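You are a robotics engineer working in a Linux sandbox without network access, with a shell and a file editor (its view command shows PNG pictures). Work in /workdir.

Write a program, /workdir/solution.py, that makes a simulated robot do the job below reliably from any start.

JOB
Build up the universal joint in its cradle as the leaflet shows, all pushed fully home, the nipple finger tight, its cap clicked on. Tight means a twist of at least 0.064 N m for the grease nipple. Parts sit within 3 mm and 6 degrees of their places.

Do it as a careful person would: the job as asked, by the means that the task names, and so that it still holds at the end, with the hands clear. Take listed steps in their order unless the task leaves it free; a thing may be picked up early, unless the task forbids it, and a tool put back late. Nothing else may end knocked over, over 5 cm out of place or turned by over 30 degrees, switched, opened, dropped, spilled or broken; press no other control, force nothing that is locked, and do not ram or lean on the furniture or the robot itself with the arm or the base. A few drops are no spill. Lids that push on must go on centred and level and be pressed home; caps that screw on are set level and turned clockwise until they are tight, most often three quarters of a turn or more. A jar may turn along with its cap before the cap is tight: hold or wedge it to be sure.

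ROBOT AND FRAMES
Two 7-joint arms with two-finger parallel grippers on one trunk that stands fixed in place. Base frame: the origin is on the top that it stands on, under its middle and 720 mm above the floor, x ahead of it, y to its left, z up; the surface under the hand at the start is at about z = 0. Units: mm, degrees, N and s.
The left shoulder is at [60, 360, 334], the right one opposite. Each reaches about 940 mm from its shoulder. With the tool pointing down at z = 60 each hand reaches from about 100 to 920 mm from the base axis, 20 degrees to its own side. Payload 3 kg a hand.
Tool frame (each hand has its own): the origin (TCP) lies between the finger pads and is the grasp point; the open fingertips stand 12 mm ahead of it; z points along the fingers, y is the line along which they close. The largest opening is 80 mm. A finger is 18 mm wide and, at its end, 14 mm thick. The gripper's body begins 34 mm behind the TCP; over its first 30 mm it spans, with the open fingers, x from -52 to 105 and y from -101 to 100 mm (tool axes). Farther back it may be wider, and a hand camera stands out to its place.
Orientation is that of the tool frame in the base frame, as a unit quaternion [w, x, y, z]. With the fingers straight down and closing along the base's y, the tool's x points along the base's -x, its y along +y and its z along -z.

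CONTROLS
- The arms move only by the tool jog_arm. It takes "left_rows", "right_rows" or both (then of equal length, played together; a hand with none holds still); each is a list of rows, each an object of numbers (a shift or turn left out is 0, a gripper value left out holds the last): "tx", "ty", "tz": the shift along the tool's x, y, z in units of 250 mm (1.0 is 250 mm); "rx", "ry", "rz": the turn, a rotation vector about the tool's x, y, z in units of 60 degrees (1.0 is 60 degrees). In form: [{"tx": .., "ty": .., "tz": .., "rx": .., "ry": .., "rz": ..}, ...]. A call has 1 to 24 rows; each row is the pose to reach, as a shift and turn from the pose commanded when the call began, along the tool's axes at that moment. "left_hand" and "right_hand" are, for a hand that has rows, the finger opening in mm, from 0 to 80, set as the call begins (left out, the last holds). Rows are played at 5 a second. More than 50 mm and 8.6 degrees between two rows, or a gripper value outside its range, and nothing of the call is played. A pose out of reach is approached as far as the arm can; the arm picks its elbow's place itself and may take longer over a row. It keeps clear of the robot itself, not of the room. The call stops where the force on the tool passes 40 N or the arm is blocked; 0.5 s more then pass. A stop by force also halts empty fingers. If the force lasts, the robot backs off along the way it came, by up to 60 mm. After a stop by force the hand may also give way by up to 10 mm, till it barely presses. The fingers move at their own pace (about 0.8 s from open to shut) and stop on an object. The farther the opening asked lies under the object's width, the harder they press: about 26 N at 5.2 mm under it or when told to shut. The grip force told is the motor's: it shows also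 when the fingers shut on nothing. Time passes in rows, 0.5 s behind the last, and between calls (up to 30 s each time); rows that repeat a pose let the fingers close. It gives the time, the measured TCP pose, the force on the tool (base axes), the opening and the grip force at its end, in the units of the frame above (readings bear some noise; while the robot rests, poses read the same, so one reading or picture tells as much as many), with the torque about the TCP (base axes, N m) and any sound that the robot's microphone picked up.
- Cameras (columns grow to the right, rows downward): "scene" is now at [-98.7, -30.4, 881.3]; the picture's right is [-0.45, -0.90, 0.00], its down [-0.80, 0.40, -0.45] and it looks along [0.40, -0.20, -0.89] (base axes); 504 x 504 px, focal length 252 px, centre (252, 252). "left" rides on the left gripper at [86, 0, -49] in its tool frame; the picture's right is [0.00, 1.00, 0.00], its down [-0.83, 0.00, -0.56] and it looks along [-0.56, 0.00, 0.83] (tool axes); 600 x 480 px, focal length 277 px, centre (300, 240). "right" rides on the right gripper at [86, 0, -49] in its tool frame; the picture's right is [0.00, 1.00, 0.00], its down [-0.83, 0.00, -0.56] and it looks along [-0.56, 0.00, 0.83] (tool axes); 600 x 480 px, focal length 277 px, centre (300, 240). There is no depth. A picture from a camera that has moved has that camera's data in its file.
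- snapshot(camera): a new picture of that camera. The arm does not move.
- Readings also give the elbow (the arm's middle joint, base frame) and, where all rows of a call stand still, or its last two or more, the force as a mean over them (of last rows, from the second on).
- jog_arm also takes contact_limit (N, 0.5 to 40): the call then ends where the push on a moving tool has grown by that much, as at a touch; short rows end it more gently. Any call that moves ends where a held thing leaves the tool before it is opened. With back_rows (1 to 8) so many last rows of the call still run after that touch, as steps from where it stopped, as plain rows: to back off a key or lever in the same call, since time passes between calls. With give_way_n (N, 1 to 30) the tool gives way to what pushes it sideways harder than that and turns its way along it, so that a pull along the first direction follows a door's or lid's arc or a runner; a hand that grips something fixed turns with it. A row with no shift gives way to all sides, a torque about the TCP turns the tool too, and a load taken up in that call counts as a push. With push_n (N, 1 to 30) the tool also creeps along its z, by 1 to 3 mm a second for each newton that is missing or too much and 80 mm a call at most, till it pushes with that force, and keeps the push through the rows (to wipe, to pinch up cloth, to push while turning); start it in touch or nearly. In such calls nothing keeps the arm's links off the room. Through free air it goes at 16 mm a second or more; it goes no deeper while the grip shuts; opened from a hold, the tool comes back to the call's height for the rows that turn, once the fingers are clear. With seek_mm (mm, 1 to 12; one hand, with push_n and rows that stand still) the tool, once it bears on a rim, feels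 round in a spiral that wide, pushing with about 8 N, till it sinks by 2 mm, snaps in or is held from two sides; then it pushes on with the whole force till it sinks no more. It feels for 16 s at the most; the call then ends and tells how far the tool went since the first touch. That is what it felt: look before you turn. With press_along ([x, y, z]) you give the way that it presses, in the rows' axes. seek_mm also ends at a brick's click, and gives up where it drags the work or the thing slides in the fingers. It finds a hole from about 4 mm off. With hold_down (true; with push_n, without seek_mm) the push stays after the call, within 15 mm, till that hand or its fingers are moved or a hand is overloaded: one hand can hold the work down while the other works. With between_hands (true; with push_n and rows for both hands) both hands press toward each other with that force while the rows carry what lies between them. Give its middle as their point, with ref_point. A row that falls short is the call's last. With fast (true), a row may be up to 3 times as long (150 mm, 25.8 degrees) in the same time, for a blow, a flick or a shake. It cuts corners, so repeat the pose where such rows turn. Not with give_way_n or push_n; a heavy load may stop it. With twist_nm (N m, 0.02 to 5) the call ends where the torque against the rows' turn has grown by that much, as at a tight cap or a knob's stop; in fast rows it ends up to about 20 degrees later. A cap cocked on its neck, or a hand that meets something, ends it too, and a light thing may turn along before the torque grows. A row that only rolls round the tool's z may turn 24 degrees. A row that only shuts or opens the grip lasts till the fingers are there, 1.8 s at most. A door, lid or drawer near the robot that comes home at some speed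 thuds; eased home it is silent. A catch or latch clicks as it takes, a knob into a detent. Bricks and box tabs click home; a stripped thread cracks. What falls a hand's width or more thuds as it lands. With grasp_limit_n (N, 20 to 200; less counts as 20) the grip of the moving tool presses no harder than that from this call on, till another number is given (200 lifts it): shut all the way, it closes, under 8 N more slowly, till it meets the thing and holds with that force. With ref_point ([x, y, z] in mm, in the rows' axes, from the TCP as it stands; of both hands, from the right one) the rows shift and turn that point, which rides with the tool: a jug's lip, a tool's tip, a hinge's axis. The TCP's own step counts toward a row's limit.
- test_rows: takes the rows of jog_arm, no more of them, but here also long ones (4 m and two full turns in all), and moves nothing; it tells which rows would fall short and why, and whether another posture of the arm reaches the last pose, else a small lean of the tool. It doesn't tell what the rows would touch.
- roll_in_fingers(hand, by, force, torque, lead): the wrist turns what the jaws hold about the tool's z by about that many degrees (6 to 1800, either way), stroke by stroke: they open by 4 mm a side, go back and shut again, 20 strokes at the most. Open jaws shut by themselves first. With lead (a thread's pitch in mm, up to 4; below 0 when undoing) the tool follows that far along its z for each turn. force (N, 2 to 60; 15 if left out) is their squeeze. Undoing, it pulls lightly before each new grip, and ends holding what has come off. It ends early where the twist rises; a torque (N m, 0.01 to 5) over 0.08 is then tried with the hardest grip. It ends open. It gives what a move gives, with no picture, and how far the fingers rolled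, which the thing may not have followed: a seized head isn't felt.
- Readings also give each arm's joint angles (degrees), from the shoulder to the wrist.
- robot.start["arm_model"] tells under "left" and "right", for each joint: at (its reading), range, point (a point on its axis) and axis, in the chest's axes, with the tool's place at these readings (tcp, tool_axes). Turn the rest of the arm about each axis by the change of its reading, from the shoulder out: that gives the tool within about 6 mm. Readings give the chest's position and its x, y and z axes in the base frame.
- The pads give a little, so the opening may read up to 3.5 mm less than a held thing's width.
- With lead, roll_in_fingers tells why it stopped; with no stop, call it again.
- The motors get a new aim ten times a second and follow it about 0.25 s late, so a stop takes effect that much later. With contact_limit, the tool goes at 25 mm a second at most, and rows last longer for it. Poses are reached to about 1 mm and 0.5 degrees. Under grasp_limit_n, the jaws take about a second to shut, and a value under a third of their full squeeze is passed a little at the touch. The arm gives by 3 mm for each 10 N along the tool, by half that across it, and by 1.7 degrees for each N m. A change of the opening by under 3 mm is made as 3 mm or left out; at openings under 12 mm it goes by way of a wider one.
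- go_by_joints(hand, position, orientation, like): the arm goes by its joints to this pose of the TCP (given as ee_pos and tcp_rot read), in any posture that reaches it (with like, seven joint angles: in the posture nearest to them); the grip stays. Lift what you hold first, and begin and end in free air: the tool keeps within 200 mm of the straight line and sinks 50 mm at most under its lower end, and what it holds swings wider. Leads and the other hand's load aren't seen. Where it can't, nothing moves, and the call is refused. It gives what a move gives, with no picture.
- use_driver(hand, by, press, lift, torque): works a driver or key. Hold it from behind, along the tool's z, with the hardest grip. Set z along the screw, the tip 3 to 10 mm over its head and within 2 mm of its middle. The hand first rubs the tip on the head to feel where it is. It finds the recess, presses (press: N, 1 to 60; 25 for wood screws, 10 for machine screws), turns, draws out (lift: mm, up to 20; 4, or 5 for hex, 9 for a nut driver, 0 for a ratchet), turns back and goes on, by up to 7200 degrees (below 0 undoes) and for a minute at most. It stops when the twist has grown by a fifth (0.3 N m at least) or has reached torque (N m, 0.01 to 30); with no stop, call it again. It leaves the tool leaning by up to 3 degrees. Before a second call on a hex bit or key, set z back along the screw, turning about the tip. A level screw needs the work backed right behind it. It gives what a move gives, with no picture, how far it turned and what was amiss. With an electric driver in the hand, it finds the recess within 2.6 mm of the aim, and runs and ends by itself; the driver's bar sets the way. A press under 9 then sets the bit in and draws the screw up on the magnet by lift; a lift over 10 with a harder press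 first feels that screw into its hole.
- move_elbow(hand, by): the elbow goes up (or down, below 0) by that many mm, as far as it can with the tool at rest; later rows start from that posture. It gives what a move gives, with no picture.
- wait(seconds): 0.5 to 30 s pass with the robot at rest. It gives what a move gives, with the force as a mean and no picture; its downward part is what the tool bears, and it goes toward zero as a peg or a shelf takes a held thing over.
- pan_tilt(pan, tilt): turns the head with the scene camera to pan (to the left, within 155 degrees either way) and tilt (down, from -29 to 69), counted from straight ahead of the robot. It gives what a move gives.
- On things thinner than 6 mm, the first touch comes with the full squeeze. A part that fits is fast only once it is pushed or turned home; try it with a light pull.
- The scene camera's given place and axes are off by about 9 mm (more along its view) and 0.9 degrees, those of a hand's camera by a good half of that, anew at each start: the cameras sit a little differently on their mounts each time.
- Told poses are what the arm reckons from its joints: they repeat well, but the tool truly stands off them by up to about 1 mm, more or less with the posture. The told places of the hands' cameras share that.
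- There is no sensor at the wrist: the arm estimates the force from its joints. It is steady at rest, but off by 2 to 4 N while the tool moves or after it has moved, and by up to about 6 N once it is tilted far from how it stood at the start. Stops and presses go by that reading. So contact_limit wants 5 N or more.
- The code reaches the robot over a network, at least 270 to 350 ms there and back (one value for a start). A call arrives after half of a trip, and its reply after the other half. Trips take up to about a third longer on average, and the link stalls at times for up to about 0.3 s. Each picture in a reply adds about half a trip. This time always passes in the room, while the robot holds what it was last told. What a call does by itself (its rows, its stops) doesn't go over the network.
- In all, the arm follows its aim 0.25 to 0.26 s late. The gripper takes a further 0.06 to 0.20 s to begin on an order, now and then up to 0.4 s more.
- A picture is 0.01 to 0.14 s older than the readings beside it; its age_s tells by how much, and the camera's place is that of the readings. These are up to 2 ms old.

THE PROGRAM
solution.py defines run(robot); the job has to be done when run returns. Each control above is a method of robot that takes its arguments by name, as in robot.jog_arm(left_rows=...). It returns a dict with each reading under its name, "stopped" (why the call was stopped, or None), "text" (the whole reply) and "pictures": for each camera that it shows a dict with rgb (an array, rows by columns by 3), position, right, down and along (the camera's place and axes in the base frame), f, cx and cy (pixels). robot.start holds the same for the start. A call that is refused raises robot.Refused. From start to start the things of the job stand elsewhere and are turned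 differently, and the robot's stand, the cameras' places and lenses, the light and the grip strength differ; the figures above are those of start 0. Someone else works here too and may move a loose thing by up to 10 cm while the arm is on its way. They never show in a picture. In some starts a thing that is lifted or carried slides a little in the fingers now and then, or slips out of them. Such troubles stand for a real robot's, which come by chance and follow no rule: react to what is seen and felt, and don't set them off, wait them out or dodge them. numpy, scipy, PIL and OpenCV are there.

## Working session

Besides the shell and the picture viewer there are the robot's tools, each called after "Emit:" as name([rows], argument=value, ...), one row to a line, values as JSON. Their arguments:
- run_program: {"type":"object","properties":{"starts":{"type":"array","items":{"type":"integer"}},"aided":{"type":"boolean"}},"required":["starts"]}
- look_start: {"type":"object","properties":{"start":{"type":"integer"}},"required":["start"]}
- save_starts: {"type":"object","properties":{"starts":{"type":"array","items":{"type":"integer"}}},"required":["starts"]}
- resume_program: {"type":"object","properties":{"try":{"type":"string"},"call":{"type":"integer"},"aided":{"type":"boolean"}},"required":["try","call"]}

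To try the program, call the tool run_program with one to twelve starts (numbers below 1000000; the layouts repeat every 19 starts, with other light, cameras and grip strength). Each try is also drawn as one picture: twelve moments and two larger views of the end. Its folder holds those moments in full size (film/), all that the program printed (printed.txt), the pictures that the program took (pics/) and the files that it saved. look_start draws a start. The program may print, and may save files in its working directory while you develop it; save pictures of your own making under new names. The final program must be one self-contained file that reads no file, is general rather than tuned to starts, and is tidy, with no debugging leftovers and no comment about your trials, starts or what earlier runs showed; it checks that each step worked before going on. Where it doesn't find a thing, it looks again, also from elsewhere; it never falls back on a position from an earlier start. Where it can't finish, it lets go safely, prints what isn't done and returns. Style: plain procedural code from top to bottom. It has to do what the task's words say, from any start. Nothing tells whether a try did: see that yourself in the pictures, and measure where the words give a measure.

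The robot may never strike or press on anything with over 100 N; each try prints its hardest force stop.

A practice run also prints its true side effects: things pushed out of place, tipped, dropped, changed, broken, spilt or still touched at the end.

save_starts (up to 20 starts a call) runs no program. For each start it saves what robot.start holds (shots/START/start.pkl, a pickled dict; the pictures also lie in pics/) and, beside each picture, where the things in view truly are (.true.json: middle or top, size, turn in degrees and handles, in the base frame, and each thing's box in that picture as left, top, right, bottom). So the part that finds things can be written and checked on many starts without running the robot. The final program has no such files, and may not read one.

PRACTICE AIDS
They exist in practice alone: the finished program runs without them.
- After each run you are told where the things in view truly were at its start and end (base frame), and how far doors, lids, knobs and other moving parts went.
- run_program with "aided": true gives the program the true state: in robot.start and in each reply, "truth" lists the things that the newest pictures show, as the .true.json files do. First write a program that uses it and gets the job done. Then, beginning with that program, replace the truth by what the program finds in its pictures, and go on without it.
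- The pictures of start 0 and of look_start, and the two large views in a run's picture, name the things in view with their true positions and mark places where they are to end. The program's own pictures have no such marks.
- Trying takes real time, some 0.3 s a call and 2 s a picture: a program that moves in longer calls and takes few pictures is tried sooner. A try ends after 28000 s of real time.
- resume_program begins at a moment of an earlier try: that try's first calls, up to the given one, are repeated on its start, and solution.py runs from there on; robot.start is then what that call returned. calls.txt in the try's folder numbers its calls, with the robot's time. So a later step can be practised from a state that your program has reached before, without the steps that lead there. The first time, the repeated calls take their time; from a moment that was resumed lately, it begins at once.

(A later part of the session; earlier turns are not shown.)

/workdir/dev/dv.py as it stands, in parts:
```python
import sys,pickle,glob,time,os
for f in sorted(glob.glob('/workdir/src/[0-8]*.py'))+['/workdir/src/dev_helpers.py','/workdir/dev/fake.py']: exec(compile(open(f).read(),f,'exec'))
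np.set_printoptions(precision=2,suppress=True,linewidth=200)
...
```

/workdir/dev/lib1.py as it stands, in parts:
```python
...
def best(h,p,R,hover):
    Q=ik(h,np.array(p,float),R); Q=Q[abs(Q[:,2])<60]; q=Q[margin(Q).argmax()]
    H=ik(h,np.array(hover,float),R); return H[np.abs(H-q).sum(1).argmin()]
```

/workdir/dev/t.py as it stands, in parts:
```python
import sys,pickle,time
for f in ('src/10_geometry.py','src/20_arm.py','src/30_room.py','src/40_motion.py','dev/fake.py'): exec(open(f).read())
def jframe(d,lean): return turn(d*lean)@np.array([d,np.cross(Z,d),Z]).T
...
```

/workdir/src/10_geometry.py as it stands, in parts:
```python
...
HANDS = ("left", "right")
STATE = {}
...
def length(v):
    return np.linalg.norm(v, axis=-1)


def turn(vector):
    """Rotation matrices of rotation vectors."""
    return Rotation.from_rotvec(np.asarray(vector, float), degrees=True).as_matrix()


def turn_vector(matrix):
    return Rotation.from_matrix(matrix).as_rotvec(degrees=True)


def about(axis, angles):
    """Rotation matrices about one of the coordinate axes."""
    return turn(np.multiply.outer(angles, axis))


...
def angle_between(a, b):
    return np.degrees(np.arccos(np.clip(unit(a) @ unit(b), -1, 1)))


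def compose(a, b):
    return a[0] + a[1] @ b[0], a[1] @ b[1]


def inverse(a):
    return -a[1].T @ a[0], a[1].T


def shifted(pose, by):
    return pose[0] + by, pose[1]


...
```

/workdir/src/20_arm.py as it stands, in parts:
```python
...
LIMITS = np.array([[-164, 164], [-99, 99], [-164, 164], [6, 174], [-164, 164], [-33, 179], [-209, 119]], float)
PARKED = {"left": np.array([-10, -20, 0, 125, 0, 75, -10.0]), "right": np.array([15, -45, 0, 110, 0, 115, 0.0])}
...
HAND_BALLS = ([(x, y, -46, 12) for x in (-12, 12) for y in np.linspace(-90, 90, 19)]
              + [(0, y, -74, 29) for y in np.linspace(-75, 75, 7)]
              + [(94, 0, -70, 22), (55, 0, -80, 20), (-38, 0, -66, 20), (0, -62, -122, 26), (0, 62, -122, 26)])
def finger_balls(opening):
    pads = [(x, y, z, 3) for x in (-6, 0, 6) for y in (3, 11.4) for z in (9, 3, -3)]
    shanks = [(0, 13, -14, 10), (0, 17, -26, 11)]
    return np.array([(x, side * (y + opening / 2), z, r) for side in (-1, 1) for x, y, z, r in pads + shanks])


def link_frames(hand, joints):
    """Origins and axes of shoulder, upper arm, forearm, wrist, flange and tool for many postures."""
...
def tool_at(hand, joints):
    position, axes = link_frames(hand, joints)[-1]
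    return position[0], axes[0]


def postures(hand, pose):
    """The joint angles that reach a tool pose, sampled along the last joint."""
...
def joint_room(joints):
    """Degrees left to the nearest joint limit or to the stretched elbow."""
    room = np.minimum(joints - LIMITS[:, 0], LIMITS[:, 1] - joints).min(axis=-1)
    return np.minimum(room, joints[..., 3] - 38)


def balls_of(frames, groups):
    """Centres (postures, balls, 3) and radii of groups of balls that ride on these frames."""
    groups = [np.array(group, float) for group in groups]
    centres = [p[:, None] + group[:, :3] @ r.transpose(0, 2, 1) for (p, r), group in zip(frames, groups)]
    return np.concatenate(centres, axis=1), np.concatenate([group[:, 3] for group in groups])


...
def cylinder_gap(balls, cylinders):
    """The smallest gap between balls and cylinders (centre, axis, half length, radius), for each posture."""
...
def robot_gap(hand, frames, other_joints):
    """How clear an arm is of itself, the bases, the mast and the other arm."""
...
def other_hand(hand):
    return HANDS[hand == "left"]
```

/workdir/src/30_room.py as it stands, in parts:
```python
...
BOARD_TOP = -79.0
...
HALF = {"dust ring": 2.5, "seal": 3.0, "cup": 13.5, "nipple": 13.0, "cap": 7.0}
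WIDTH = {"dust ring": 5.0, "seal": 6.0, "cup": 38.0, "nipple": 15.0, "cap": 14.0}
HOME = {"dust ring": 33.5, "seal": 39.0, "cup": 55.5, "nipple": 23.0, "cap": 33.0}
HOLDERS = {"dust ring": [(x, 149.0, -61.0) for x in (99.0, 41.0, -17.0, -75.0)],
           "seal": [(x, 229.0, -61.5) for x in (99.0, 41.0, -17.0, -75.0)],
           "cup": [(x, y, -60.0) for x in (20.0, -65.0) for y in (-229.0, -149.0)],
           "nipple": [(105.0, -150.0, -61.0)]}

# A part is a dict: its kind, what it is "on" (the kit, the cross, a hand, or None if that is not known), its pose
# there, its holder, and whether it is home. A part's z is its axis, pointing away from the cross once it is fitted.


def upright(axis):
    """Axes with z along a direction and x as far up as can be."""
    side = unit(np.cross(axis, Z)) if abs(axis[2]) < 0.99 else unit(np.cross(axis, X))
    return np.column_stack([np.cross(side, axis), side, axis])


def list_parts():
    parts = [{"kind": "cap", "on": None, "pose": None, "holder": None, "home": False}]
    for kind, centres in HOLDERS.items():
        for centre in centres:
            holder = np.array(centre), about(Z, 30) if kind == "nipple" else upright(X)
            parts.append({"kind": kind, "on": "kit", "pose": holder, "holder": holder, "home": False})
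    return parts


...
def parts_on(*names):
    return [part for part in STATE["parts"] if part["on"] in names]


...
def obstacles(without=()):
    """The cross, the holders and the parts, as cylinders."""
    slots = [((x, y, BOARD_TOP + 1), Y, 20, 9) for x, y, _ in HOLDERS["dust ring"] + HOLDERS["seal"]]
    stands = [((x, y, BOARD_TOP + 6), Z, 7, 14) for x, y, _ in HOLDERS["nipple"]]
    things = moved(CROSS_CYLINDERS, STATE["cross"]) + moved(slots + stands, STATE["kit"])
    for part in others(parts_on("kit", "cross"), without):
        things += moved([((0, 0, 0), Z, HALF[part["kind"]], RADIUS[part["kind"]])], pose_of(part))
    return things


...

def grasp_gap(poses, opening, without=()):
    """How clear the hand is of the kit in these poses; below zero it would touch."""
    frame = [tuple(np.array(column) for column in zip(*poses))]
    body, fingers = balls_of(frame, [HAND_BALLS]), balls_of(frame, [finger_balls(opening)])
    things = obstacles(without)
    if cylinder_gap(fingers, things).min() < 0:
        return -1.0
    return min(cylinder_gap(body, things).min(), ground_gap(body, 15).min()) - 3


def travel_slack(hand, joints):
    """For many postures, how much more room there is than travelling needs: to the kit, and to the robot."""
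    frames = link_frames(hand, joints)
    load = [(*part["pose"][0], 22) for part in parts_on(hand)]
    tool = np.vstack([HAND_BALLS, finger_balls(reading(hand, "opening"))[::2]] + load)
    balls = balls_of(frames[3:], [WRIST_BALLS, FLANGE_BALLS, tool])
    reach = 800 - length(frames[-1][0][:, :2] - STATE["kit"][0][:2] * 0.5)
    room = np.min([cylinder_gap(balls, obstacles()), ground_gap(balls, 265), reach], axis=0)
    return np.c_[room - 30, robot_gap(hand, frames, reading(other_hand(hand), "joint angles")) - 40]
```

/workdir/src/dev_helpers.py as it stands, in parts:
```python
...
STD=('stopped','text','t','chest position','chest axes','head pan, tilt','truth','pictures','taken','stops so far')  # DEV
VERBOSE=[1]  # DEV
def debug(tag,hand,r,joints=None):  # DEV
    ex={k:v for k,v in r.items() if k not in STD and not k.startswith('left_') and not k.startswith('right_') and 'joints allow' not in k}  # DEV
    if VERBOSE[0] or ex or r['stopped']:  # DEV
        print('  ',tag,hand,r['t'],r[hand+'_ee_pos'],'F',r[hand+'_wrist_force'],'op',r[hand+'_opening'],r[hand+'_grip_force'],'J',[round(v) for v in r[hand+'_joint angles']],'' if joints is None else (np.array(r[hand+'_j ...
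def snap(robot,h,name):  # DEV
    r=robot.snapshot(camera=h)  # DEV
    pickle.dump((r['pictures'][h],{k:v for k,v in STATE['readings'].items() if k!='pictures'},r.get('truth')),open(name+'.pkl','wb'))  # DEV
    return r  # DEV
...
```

View /workdir/m1.png

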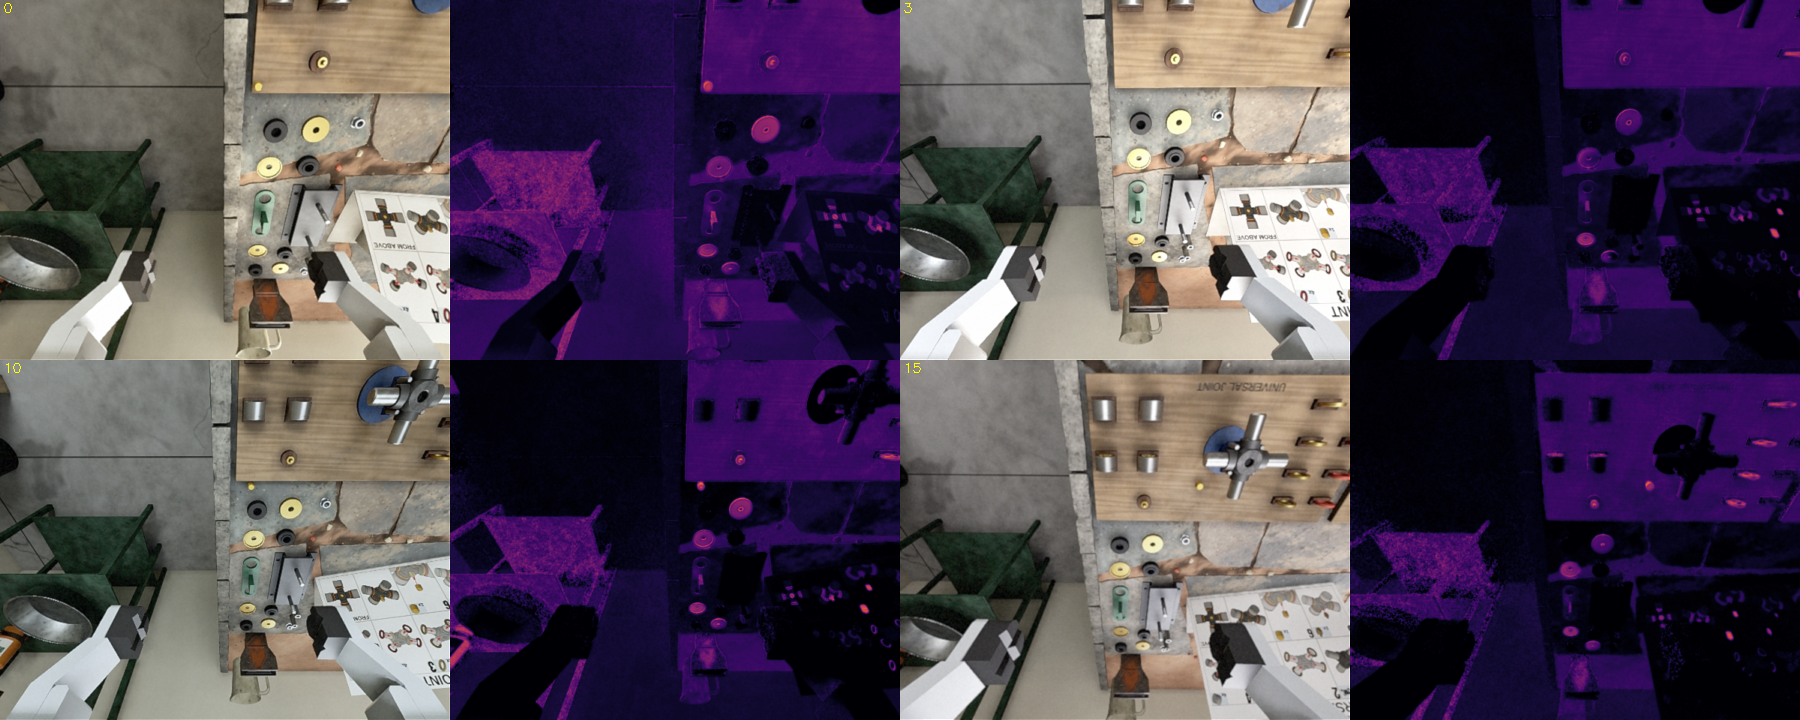

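```bash
cd /workdir; cp -r src dev/src_v1
python3 - <<'EOF'
import re
def sub(f,a,b,n=1):
    s=open(f).read(); assert a in s,(f,a); open(f,'w').write(s.replace(a,b,n))
f='src/30_room.py'
sub(f,'WIDTH = {"dust ring": 5.0,','WIDTH = {"dust ring": 36.0,')
sub(f,'''# A part is a dict: its kind, what it is "on" (the kit, the cross, a hand, or None if that is not known), its pose
# there, its holder, and whether it is home. A part's z is its axis, pointing away from the cross once it is fitted.''',
'''# A part is a dict: its kind, what it is "on" (the kit, the cross, a hand, or None if that is not known), its pose
# there, its holder, the axis of the cross that is its seat, and whether it is home. A part's z is its own axis,
# which points away from the cross once it is fitted.''')
sub(f,'''    parts = [{"kind": "cap", "on": None, "pose": None, "holder": None, "home": False}]
    for kind, centres in HOLDERS.items():
        for centre in centres:
            holder = np.array(centre), about(Z, 30) if kind == "nipple" else upright(X)
            parts.append({"kind": kind, "on": "kit", "pose": holder, "holder": holder, "home": False})
    return parts
''','''    """All parts in the order of the leaflet."""
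    parts = []
    for kind, centres in HOLDERS.items():
        for centre in centres:
            holder = np.array(centre), about(Z, 30) if kind == "nipple" else upright(X)
            parts.append({"kind": kind, "on": "kit", "pose": holder, "holder": holder, "seat": None, "home": False})
    return parts + [{"kind": "cap", "on": None, "pose": None, "holder": None, "seat": None, "home": False}]
''')
sub(f,'slots = [((x, y, BOARD_TOP + 1), Y, 20, 9)','slots = [((x, y, BOARD_TOP), Y, 20, 8.5)')
sub(f,'''def grasp_gap(poses, opening, without=()):
    """How clear the hand is of the kit in these poses; below zero it would touch."""
    frame = [tuple(np.array(column) for column in zip(*poses))]
    body, fingers = balls_of(frame, [HAND_BALLS]), balls_of(frame, [finger_balls(opening)])
    things = obstacles(without)
    if cylinder_gap(fingers, things).min() < 0:
        return -1.0
''','''def grasp_gap(poses, openings, things):
    """How clear the hand is of these things and of the ground in these poses; below zero it would touch."""
    frame = [tuple(np.array(column) for column in zip(*poses))]
    body = balls_of(frame, [HAND_BALLS])
    fingers = balls_of(frame, [np.vstack([finger_balls(opening) for opening in openings])])
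    if cylinder_gap(fingers, things).min() < 0:
        return -1.0
''')
EOF
cat > src/40_motion.py <<'EOF'


# ---------------------------------------------------------------- moving

def reading(hand, name):
    return np.array(STATE["readings"][f"{hand}_{name}"], float)


def tool_pose(hand):
    w, x, y, z = reading(hand, "tcp_rot")
    return reading(hand, "ee_pos"), Rotation.from_quat([x, y, z, w]).as_matrix()


def aimed_pose(hand):
    """The pose that the arm was last told to hold; rows count from there."""
    return STATE["aim"].get(hand) or tool_pose(hand)


def note_reply(hand, reply, aim=None):
    """Keeps the readings after a move, and tells whether it reached its aim. Notices a part that has slipped out."""
    STATE["readings"] = reply
    STATE["heard"] += str(reply.get("heard", ""))
    reached = aim is not None and not reply["stopped"] and length(tool_pose(hand)[0] - aim[0]) < 6
    STATE["aim"][hand] = aim if reached else None
    for part in parts_on(hand):
        if reading(hand, "opening") < WIDTH[part["kind"]] - 3.5:
            print(f"The {part['kind']} has slipped out of the fingers.")
            part["on"] = None
    return reached


def rows_to(hand, poses):
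    rows = []
    for pose in poses:
        shift, axes = compose(inverse(aimed_pose(hand)), pose)
        values = np.r_[shift / 250, turn_vector(axes) / 60]
        rows.append(dict(zip(("tx", "ty", "tz", "rx", "ry", "rz"), values.tolist())))
    return rows


def line(start, end, step):
    spin = turn_vector(end[1] @ start[1].T)
    count = int(max(length(end[0] - start[0]) / step, length(spin) / 8)) + 1
    return [(start[0] + (end[0] - start[0]) * k, turn(spin * k) @ start[1]) for k in np.arange(1, count + 1) / count]


def jog(robot, hand, poses, opening=None, **options):
    """Plays poses as rows. Tells whether the last one was reached."""
    if opening is not None:
        options[f"{hand}_hand"] = float(opening)
    reply = robot.jog_arm(**{f"{hand}_rows": rows_to(hand, poses)}, **options)
    reached = note_reply(hand, reply, poses[-1])
    debug('jog', hand, reply, poses[-1])  # DEV
    return reached


def move(robot, hand, *legs, opening=None, **options):
    """Moves the tool along straight legs (pose, mm per row). Tells whether it got to the end."""
    poses = [aimed_pose(hand)]
    for pose, step in legs:
        poses += line(poses[-1], pose, step)
    return all(jog(robot, hand, poses[k:k + 24], opening, **options) for k in range(1, len(poses), 24))


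def settle(robot, hand, tolerance):
    """Makes up for what the tool stands off its aim."""
    aim = aimed_pose(hand)
    for _ in range(2):
        if length(tool_pose(hand)[0] - aim[0]) > tolerance:
            STATE["aim"][hand] = None
            move(robot, hand, (aim, 5))


def set_fingers(robot, hand, opening):
    jog(robot, hand, [aimed_pose(hand)] * 3, opening)
    return float(reading(hand, "opening"))


def go_by_joints(robot, hand, joints):
    position, axes = tool_at(hand, joints)
    x, y, z, w = Rotation.from_matrix(axes).as_quat().tolist()
    try:
        reply = robot.go_by_joints(hand=hand, position=position.tolist(), orientation=[w, x, y, z],
                                   like=joints.tolist())
    except robot.Refused as e:  # DEV
        print('   refused', joints.round(), e)  # DEV
        return False  # DEV
    except robot.Refused:
        return False
    reached = note_reply(hand, reply, (position, axes))
    debug('goq', hand, reply, (position, axes), joints)  # DEV
    return reached and abs(reading(hand, "joint angles") - joints).max() < 25


def hops(hand, start, goal):
    """Splits a move of the joints into hops in which the tool keeps near a straight line."""
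    path = link_frames(hand, np.linspace(start, goal, 9))[-1][0]
    if abs(goal - start).max() < 100 and length(path - np.linspace(path[0], path[-1], 9)).max() < 35:
        return [goal]
    return hops(hand, start, (start + goal) / 2) + hops(hand, (start + goal) / 2, goal)


def find_route(hand, start, goal, seed):
    """Postures that lead from start to goal with room to spare, or None."""
    ends, things = np.array([start, goal]), obstacles()
    at_ends = travel_slack(hand, ends, things) - 2

    def free(a, b):
        joints = np.linspace(a, b, int(abs(b - a).max() / 2.5) + 2)
        needed = (at_ends + 0.3 * length(joints[:, None] - ends)[..., None]).min(axis=1)
        return (travel_slack(hand, joints, things) >= np.minimum(needed, 0)).all()

    def walk_back(node):
        return [node[0]] + (walk_back(node[1]) if node[1] else [])

    random = np.random.default_rng(seed)
    trees = [[(start, None)], [(goal, None)]]
    path = [start, goal] if seed == 0 and free(start, goal) else None
    for count in range(1500):
        if path:
            break
        side = count % 2
        aim = start + (goal - start) * random.random() + random.normal(0, min(5 + count / 6, 60), 7)
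        aim = np.clip(aim, LIMITS[:, 0] + 4, LIMITS[:, 1] - 4)
        near = min(trees[side], key=lambda node: length(node[0] - aim))
        new = near[0] + (aim - near[0]) * min(1, 60 / length(aim - near[0]))
        if free(near[0], new):
            trees[side].append((new, near))
            across = min(trees[1 - side], key=lambda node: length(node[0] - new))
            if free(new, across[0]):
                path = (walk_back(trees[side][-1])[::-1] + walk_back(across))[::1 - 2 * side]
    if path is None:
        return None
    route, at = [], 0
    while at < len(path) - 1:
        ahead = next(k for k in range(len(path) - 1, at, -1) if k == at + 1 or free(path[at], path[k]))
        route += hops(hand, path[at], path[ahead])
        at = ahead
    return route


def travel(robot, hand, joints):
    """Takes an arm to a posture through free air. Tells whether it got there with what it held."""
    load = len(parts_on(hand))
    for seed in range(3):
        route = find_route(hand, reading(hand, "joint angles"), joints, seed)
        if route is None:
            return False
        if all(go_by_joints(robot, hand, waypoint) and len(parts_on(hand)) == load for waypoint in route):
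            return True
        if len(parts_on(hand)) < load:
            return False
    return False


def park(robot, hand):
    return abs(reading(hand, "joint angles") - PARKED[hand]).max() < 10 or travel(robot, hand, PARKED[hand])


def backed(pose, by):
    return shifted(pose, -by * pose[1][:, 2])


# ---------------------------------------------------------------- choosing how to reach
# A stroke is a list of tool poses: the arm travels to the first by its joints and goes on by rows.
# An option is (merit, hand, stroke, posture to begin in); a merit is about 1 at best.

def ease(hand, joints):
    """1 where a posture leaves plenty of room, 0 or less where it leaves none."""
    gap = robot_gap(hand, link_frames(hand, joints), PARKED[other_hand(hand)])
    return np.minimum(np.minimum((gap - 10) / 40, (joint_room(joints) - 3) / 15), 1)


def effort(a, b):
    """The merit that a move between two postures costs."""
    return abs(a - b).max() / 900


def ways_to_play(hand, stroke):
    """Clearly different postures in which to begin a stroke, as (merit, posture), the best first."""
    first = joints = postures(hand, stroke[0])
    if not len(first):
        return []
    merit = ease(hand, first)
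    for pose in stroke[1:]:
        ahead = postures(hand, pose)
        if not len(ahead):
            return []
        steps = length(joints[:, None] - ahead)
        joints = ahead[steps.argmin(axis=1)]
        merit = np.minimum(merit, np.where(steps.min(axis=1) < 70, ease(hand, joints), 0))
    feasible = merit > 0
    merit -= abs(first[:, [1, 2, 4]]) @ [0.001, 0.001, 0.001]
    ways = []
    for k in np.argsort(-merit):
        if feasible[k] and len(ways) < 3 and all(length(first[k] - way[1]) > 60 for way in ways):
            ways.append((merit[k], first[k]))
    return ways


def ranked(hand, strokes, openings, without=()):
    """The options that a hand has to play one of these strokes, the best first."""
    options, things = [], obstacles(without)
    for stroke in strokes:
        gap = grasp_gap(stroke, openings, things)
        if gap > 0:
            cost = max(0, 1 - gap / 8) / 2 + angle_between(stroke[0][1][:, 2], -Z) / 150
            options += [(merit - cost, hand, stroke, posture) for merit, posture in ways_to_play(hand, stroke)]
    return sorted(options, key=lambda option: -option[0])


def begin_best(robot, options):
    """Takes a hand to the start of the best stroke that the robot can play. Gives hand and stroke, or None twice."""
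    def worth(option):
        merit, hand, _, posture = option
        other = other_hand(hand)
        return merit - sum(effort(reading(h, "joint angles"), to) for h, to in ((hand, posture), (other, PARKED[other])))

    load = len(parts_on(*HANDS))
    for _ in range(5):
        if not options or len(parts_on(*HANDS)) < load:
            break
        merit, hand, stroke, posture = max(options, key=worth)
        print(f'   begin {hand} merit {merit:.2f} at', stroke[1][0].round(1), 'z', stroke[1][1][:, 2].round(2), 'x', stroke[1][1][:, 0].round(2))  # DEV
        if park(robot, other_hand(hand)) and travel(robot, hand, posture):
            text = robot.test_rows(**{f"{hand}_rows": rows_to(hand, stroke)})["text"]
            if "short" not in text:
                return hand, stroke
            print('   stroke refused', posture.round(), text)  # DEV
        options = [option for option in options if option[1] != hand or length(option[3] - posture) > 25]
    return None, None
EOF
python3 - <<'EOF'
def sub(f,a,b,n=1):
    s=open(f).read(); assert a in s,(f,a); open(f,'w').write(s.replace(a,b,n))
f='/workdir/src/30_room.py'
sub(f,'def travel_slack(hand, joints):','def travel_slack(hand, joints, things):')
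sub(f,'cylinder_gap(balls, obstacles())','cylinder_gap(balls, things)')
f='/workdir/src/dev_helpers.py'
s=open(f).read()
a=s.index('def debug'); b=s.index('def snap')
s=s[:a]+'''def debug(tag,hand,r,aim=None,joints=None):  # DEV
    ex={k:v for k,v in r.items() if k not in STD and not k.startswith('left_') and not k.startswith('right_') and 'joints allow' not in k and not k.startswith('stopped in')}  # DEV
    e='' if aim is None else (tool_pose(hand)[0]-aim[0]).round(1).tolist()+[round(float(length(turn_vector(tool_pose(hand)[1]@aim[1].T))),1)]  # DEV
    if VERBOSE[0] or ex or r['stopped']:  # DEV
        print('  ',tag,hand[0],r['t'],r[hand+'_ee_pos'],'e',e,'F',r[hand+'_wrist_force'],'op',r[hand+'_opening'],r[hand+'_grip_force'],'J',[round(v) for v in r[hand+'_joint angles']],'' if joints is None else int(abs(np.array(r[hand+'_joint angles'])-joints).max()),ex or '',(r['stopped'] or '')[:70])  # DEV
'''+s[b:]
open(f,'w').write(s)
EOF
grep -n "tool_pose\|reading(" src/50_vision.py | head
```

```text
26:        view["opening"] = float(reading(camera, "opening"))
```

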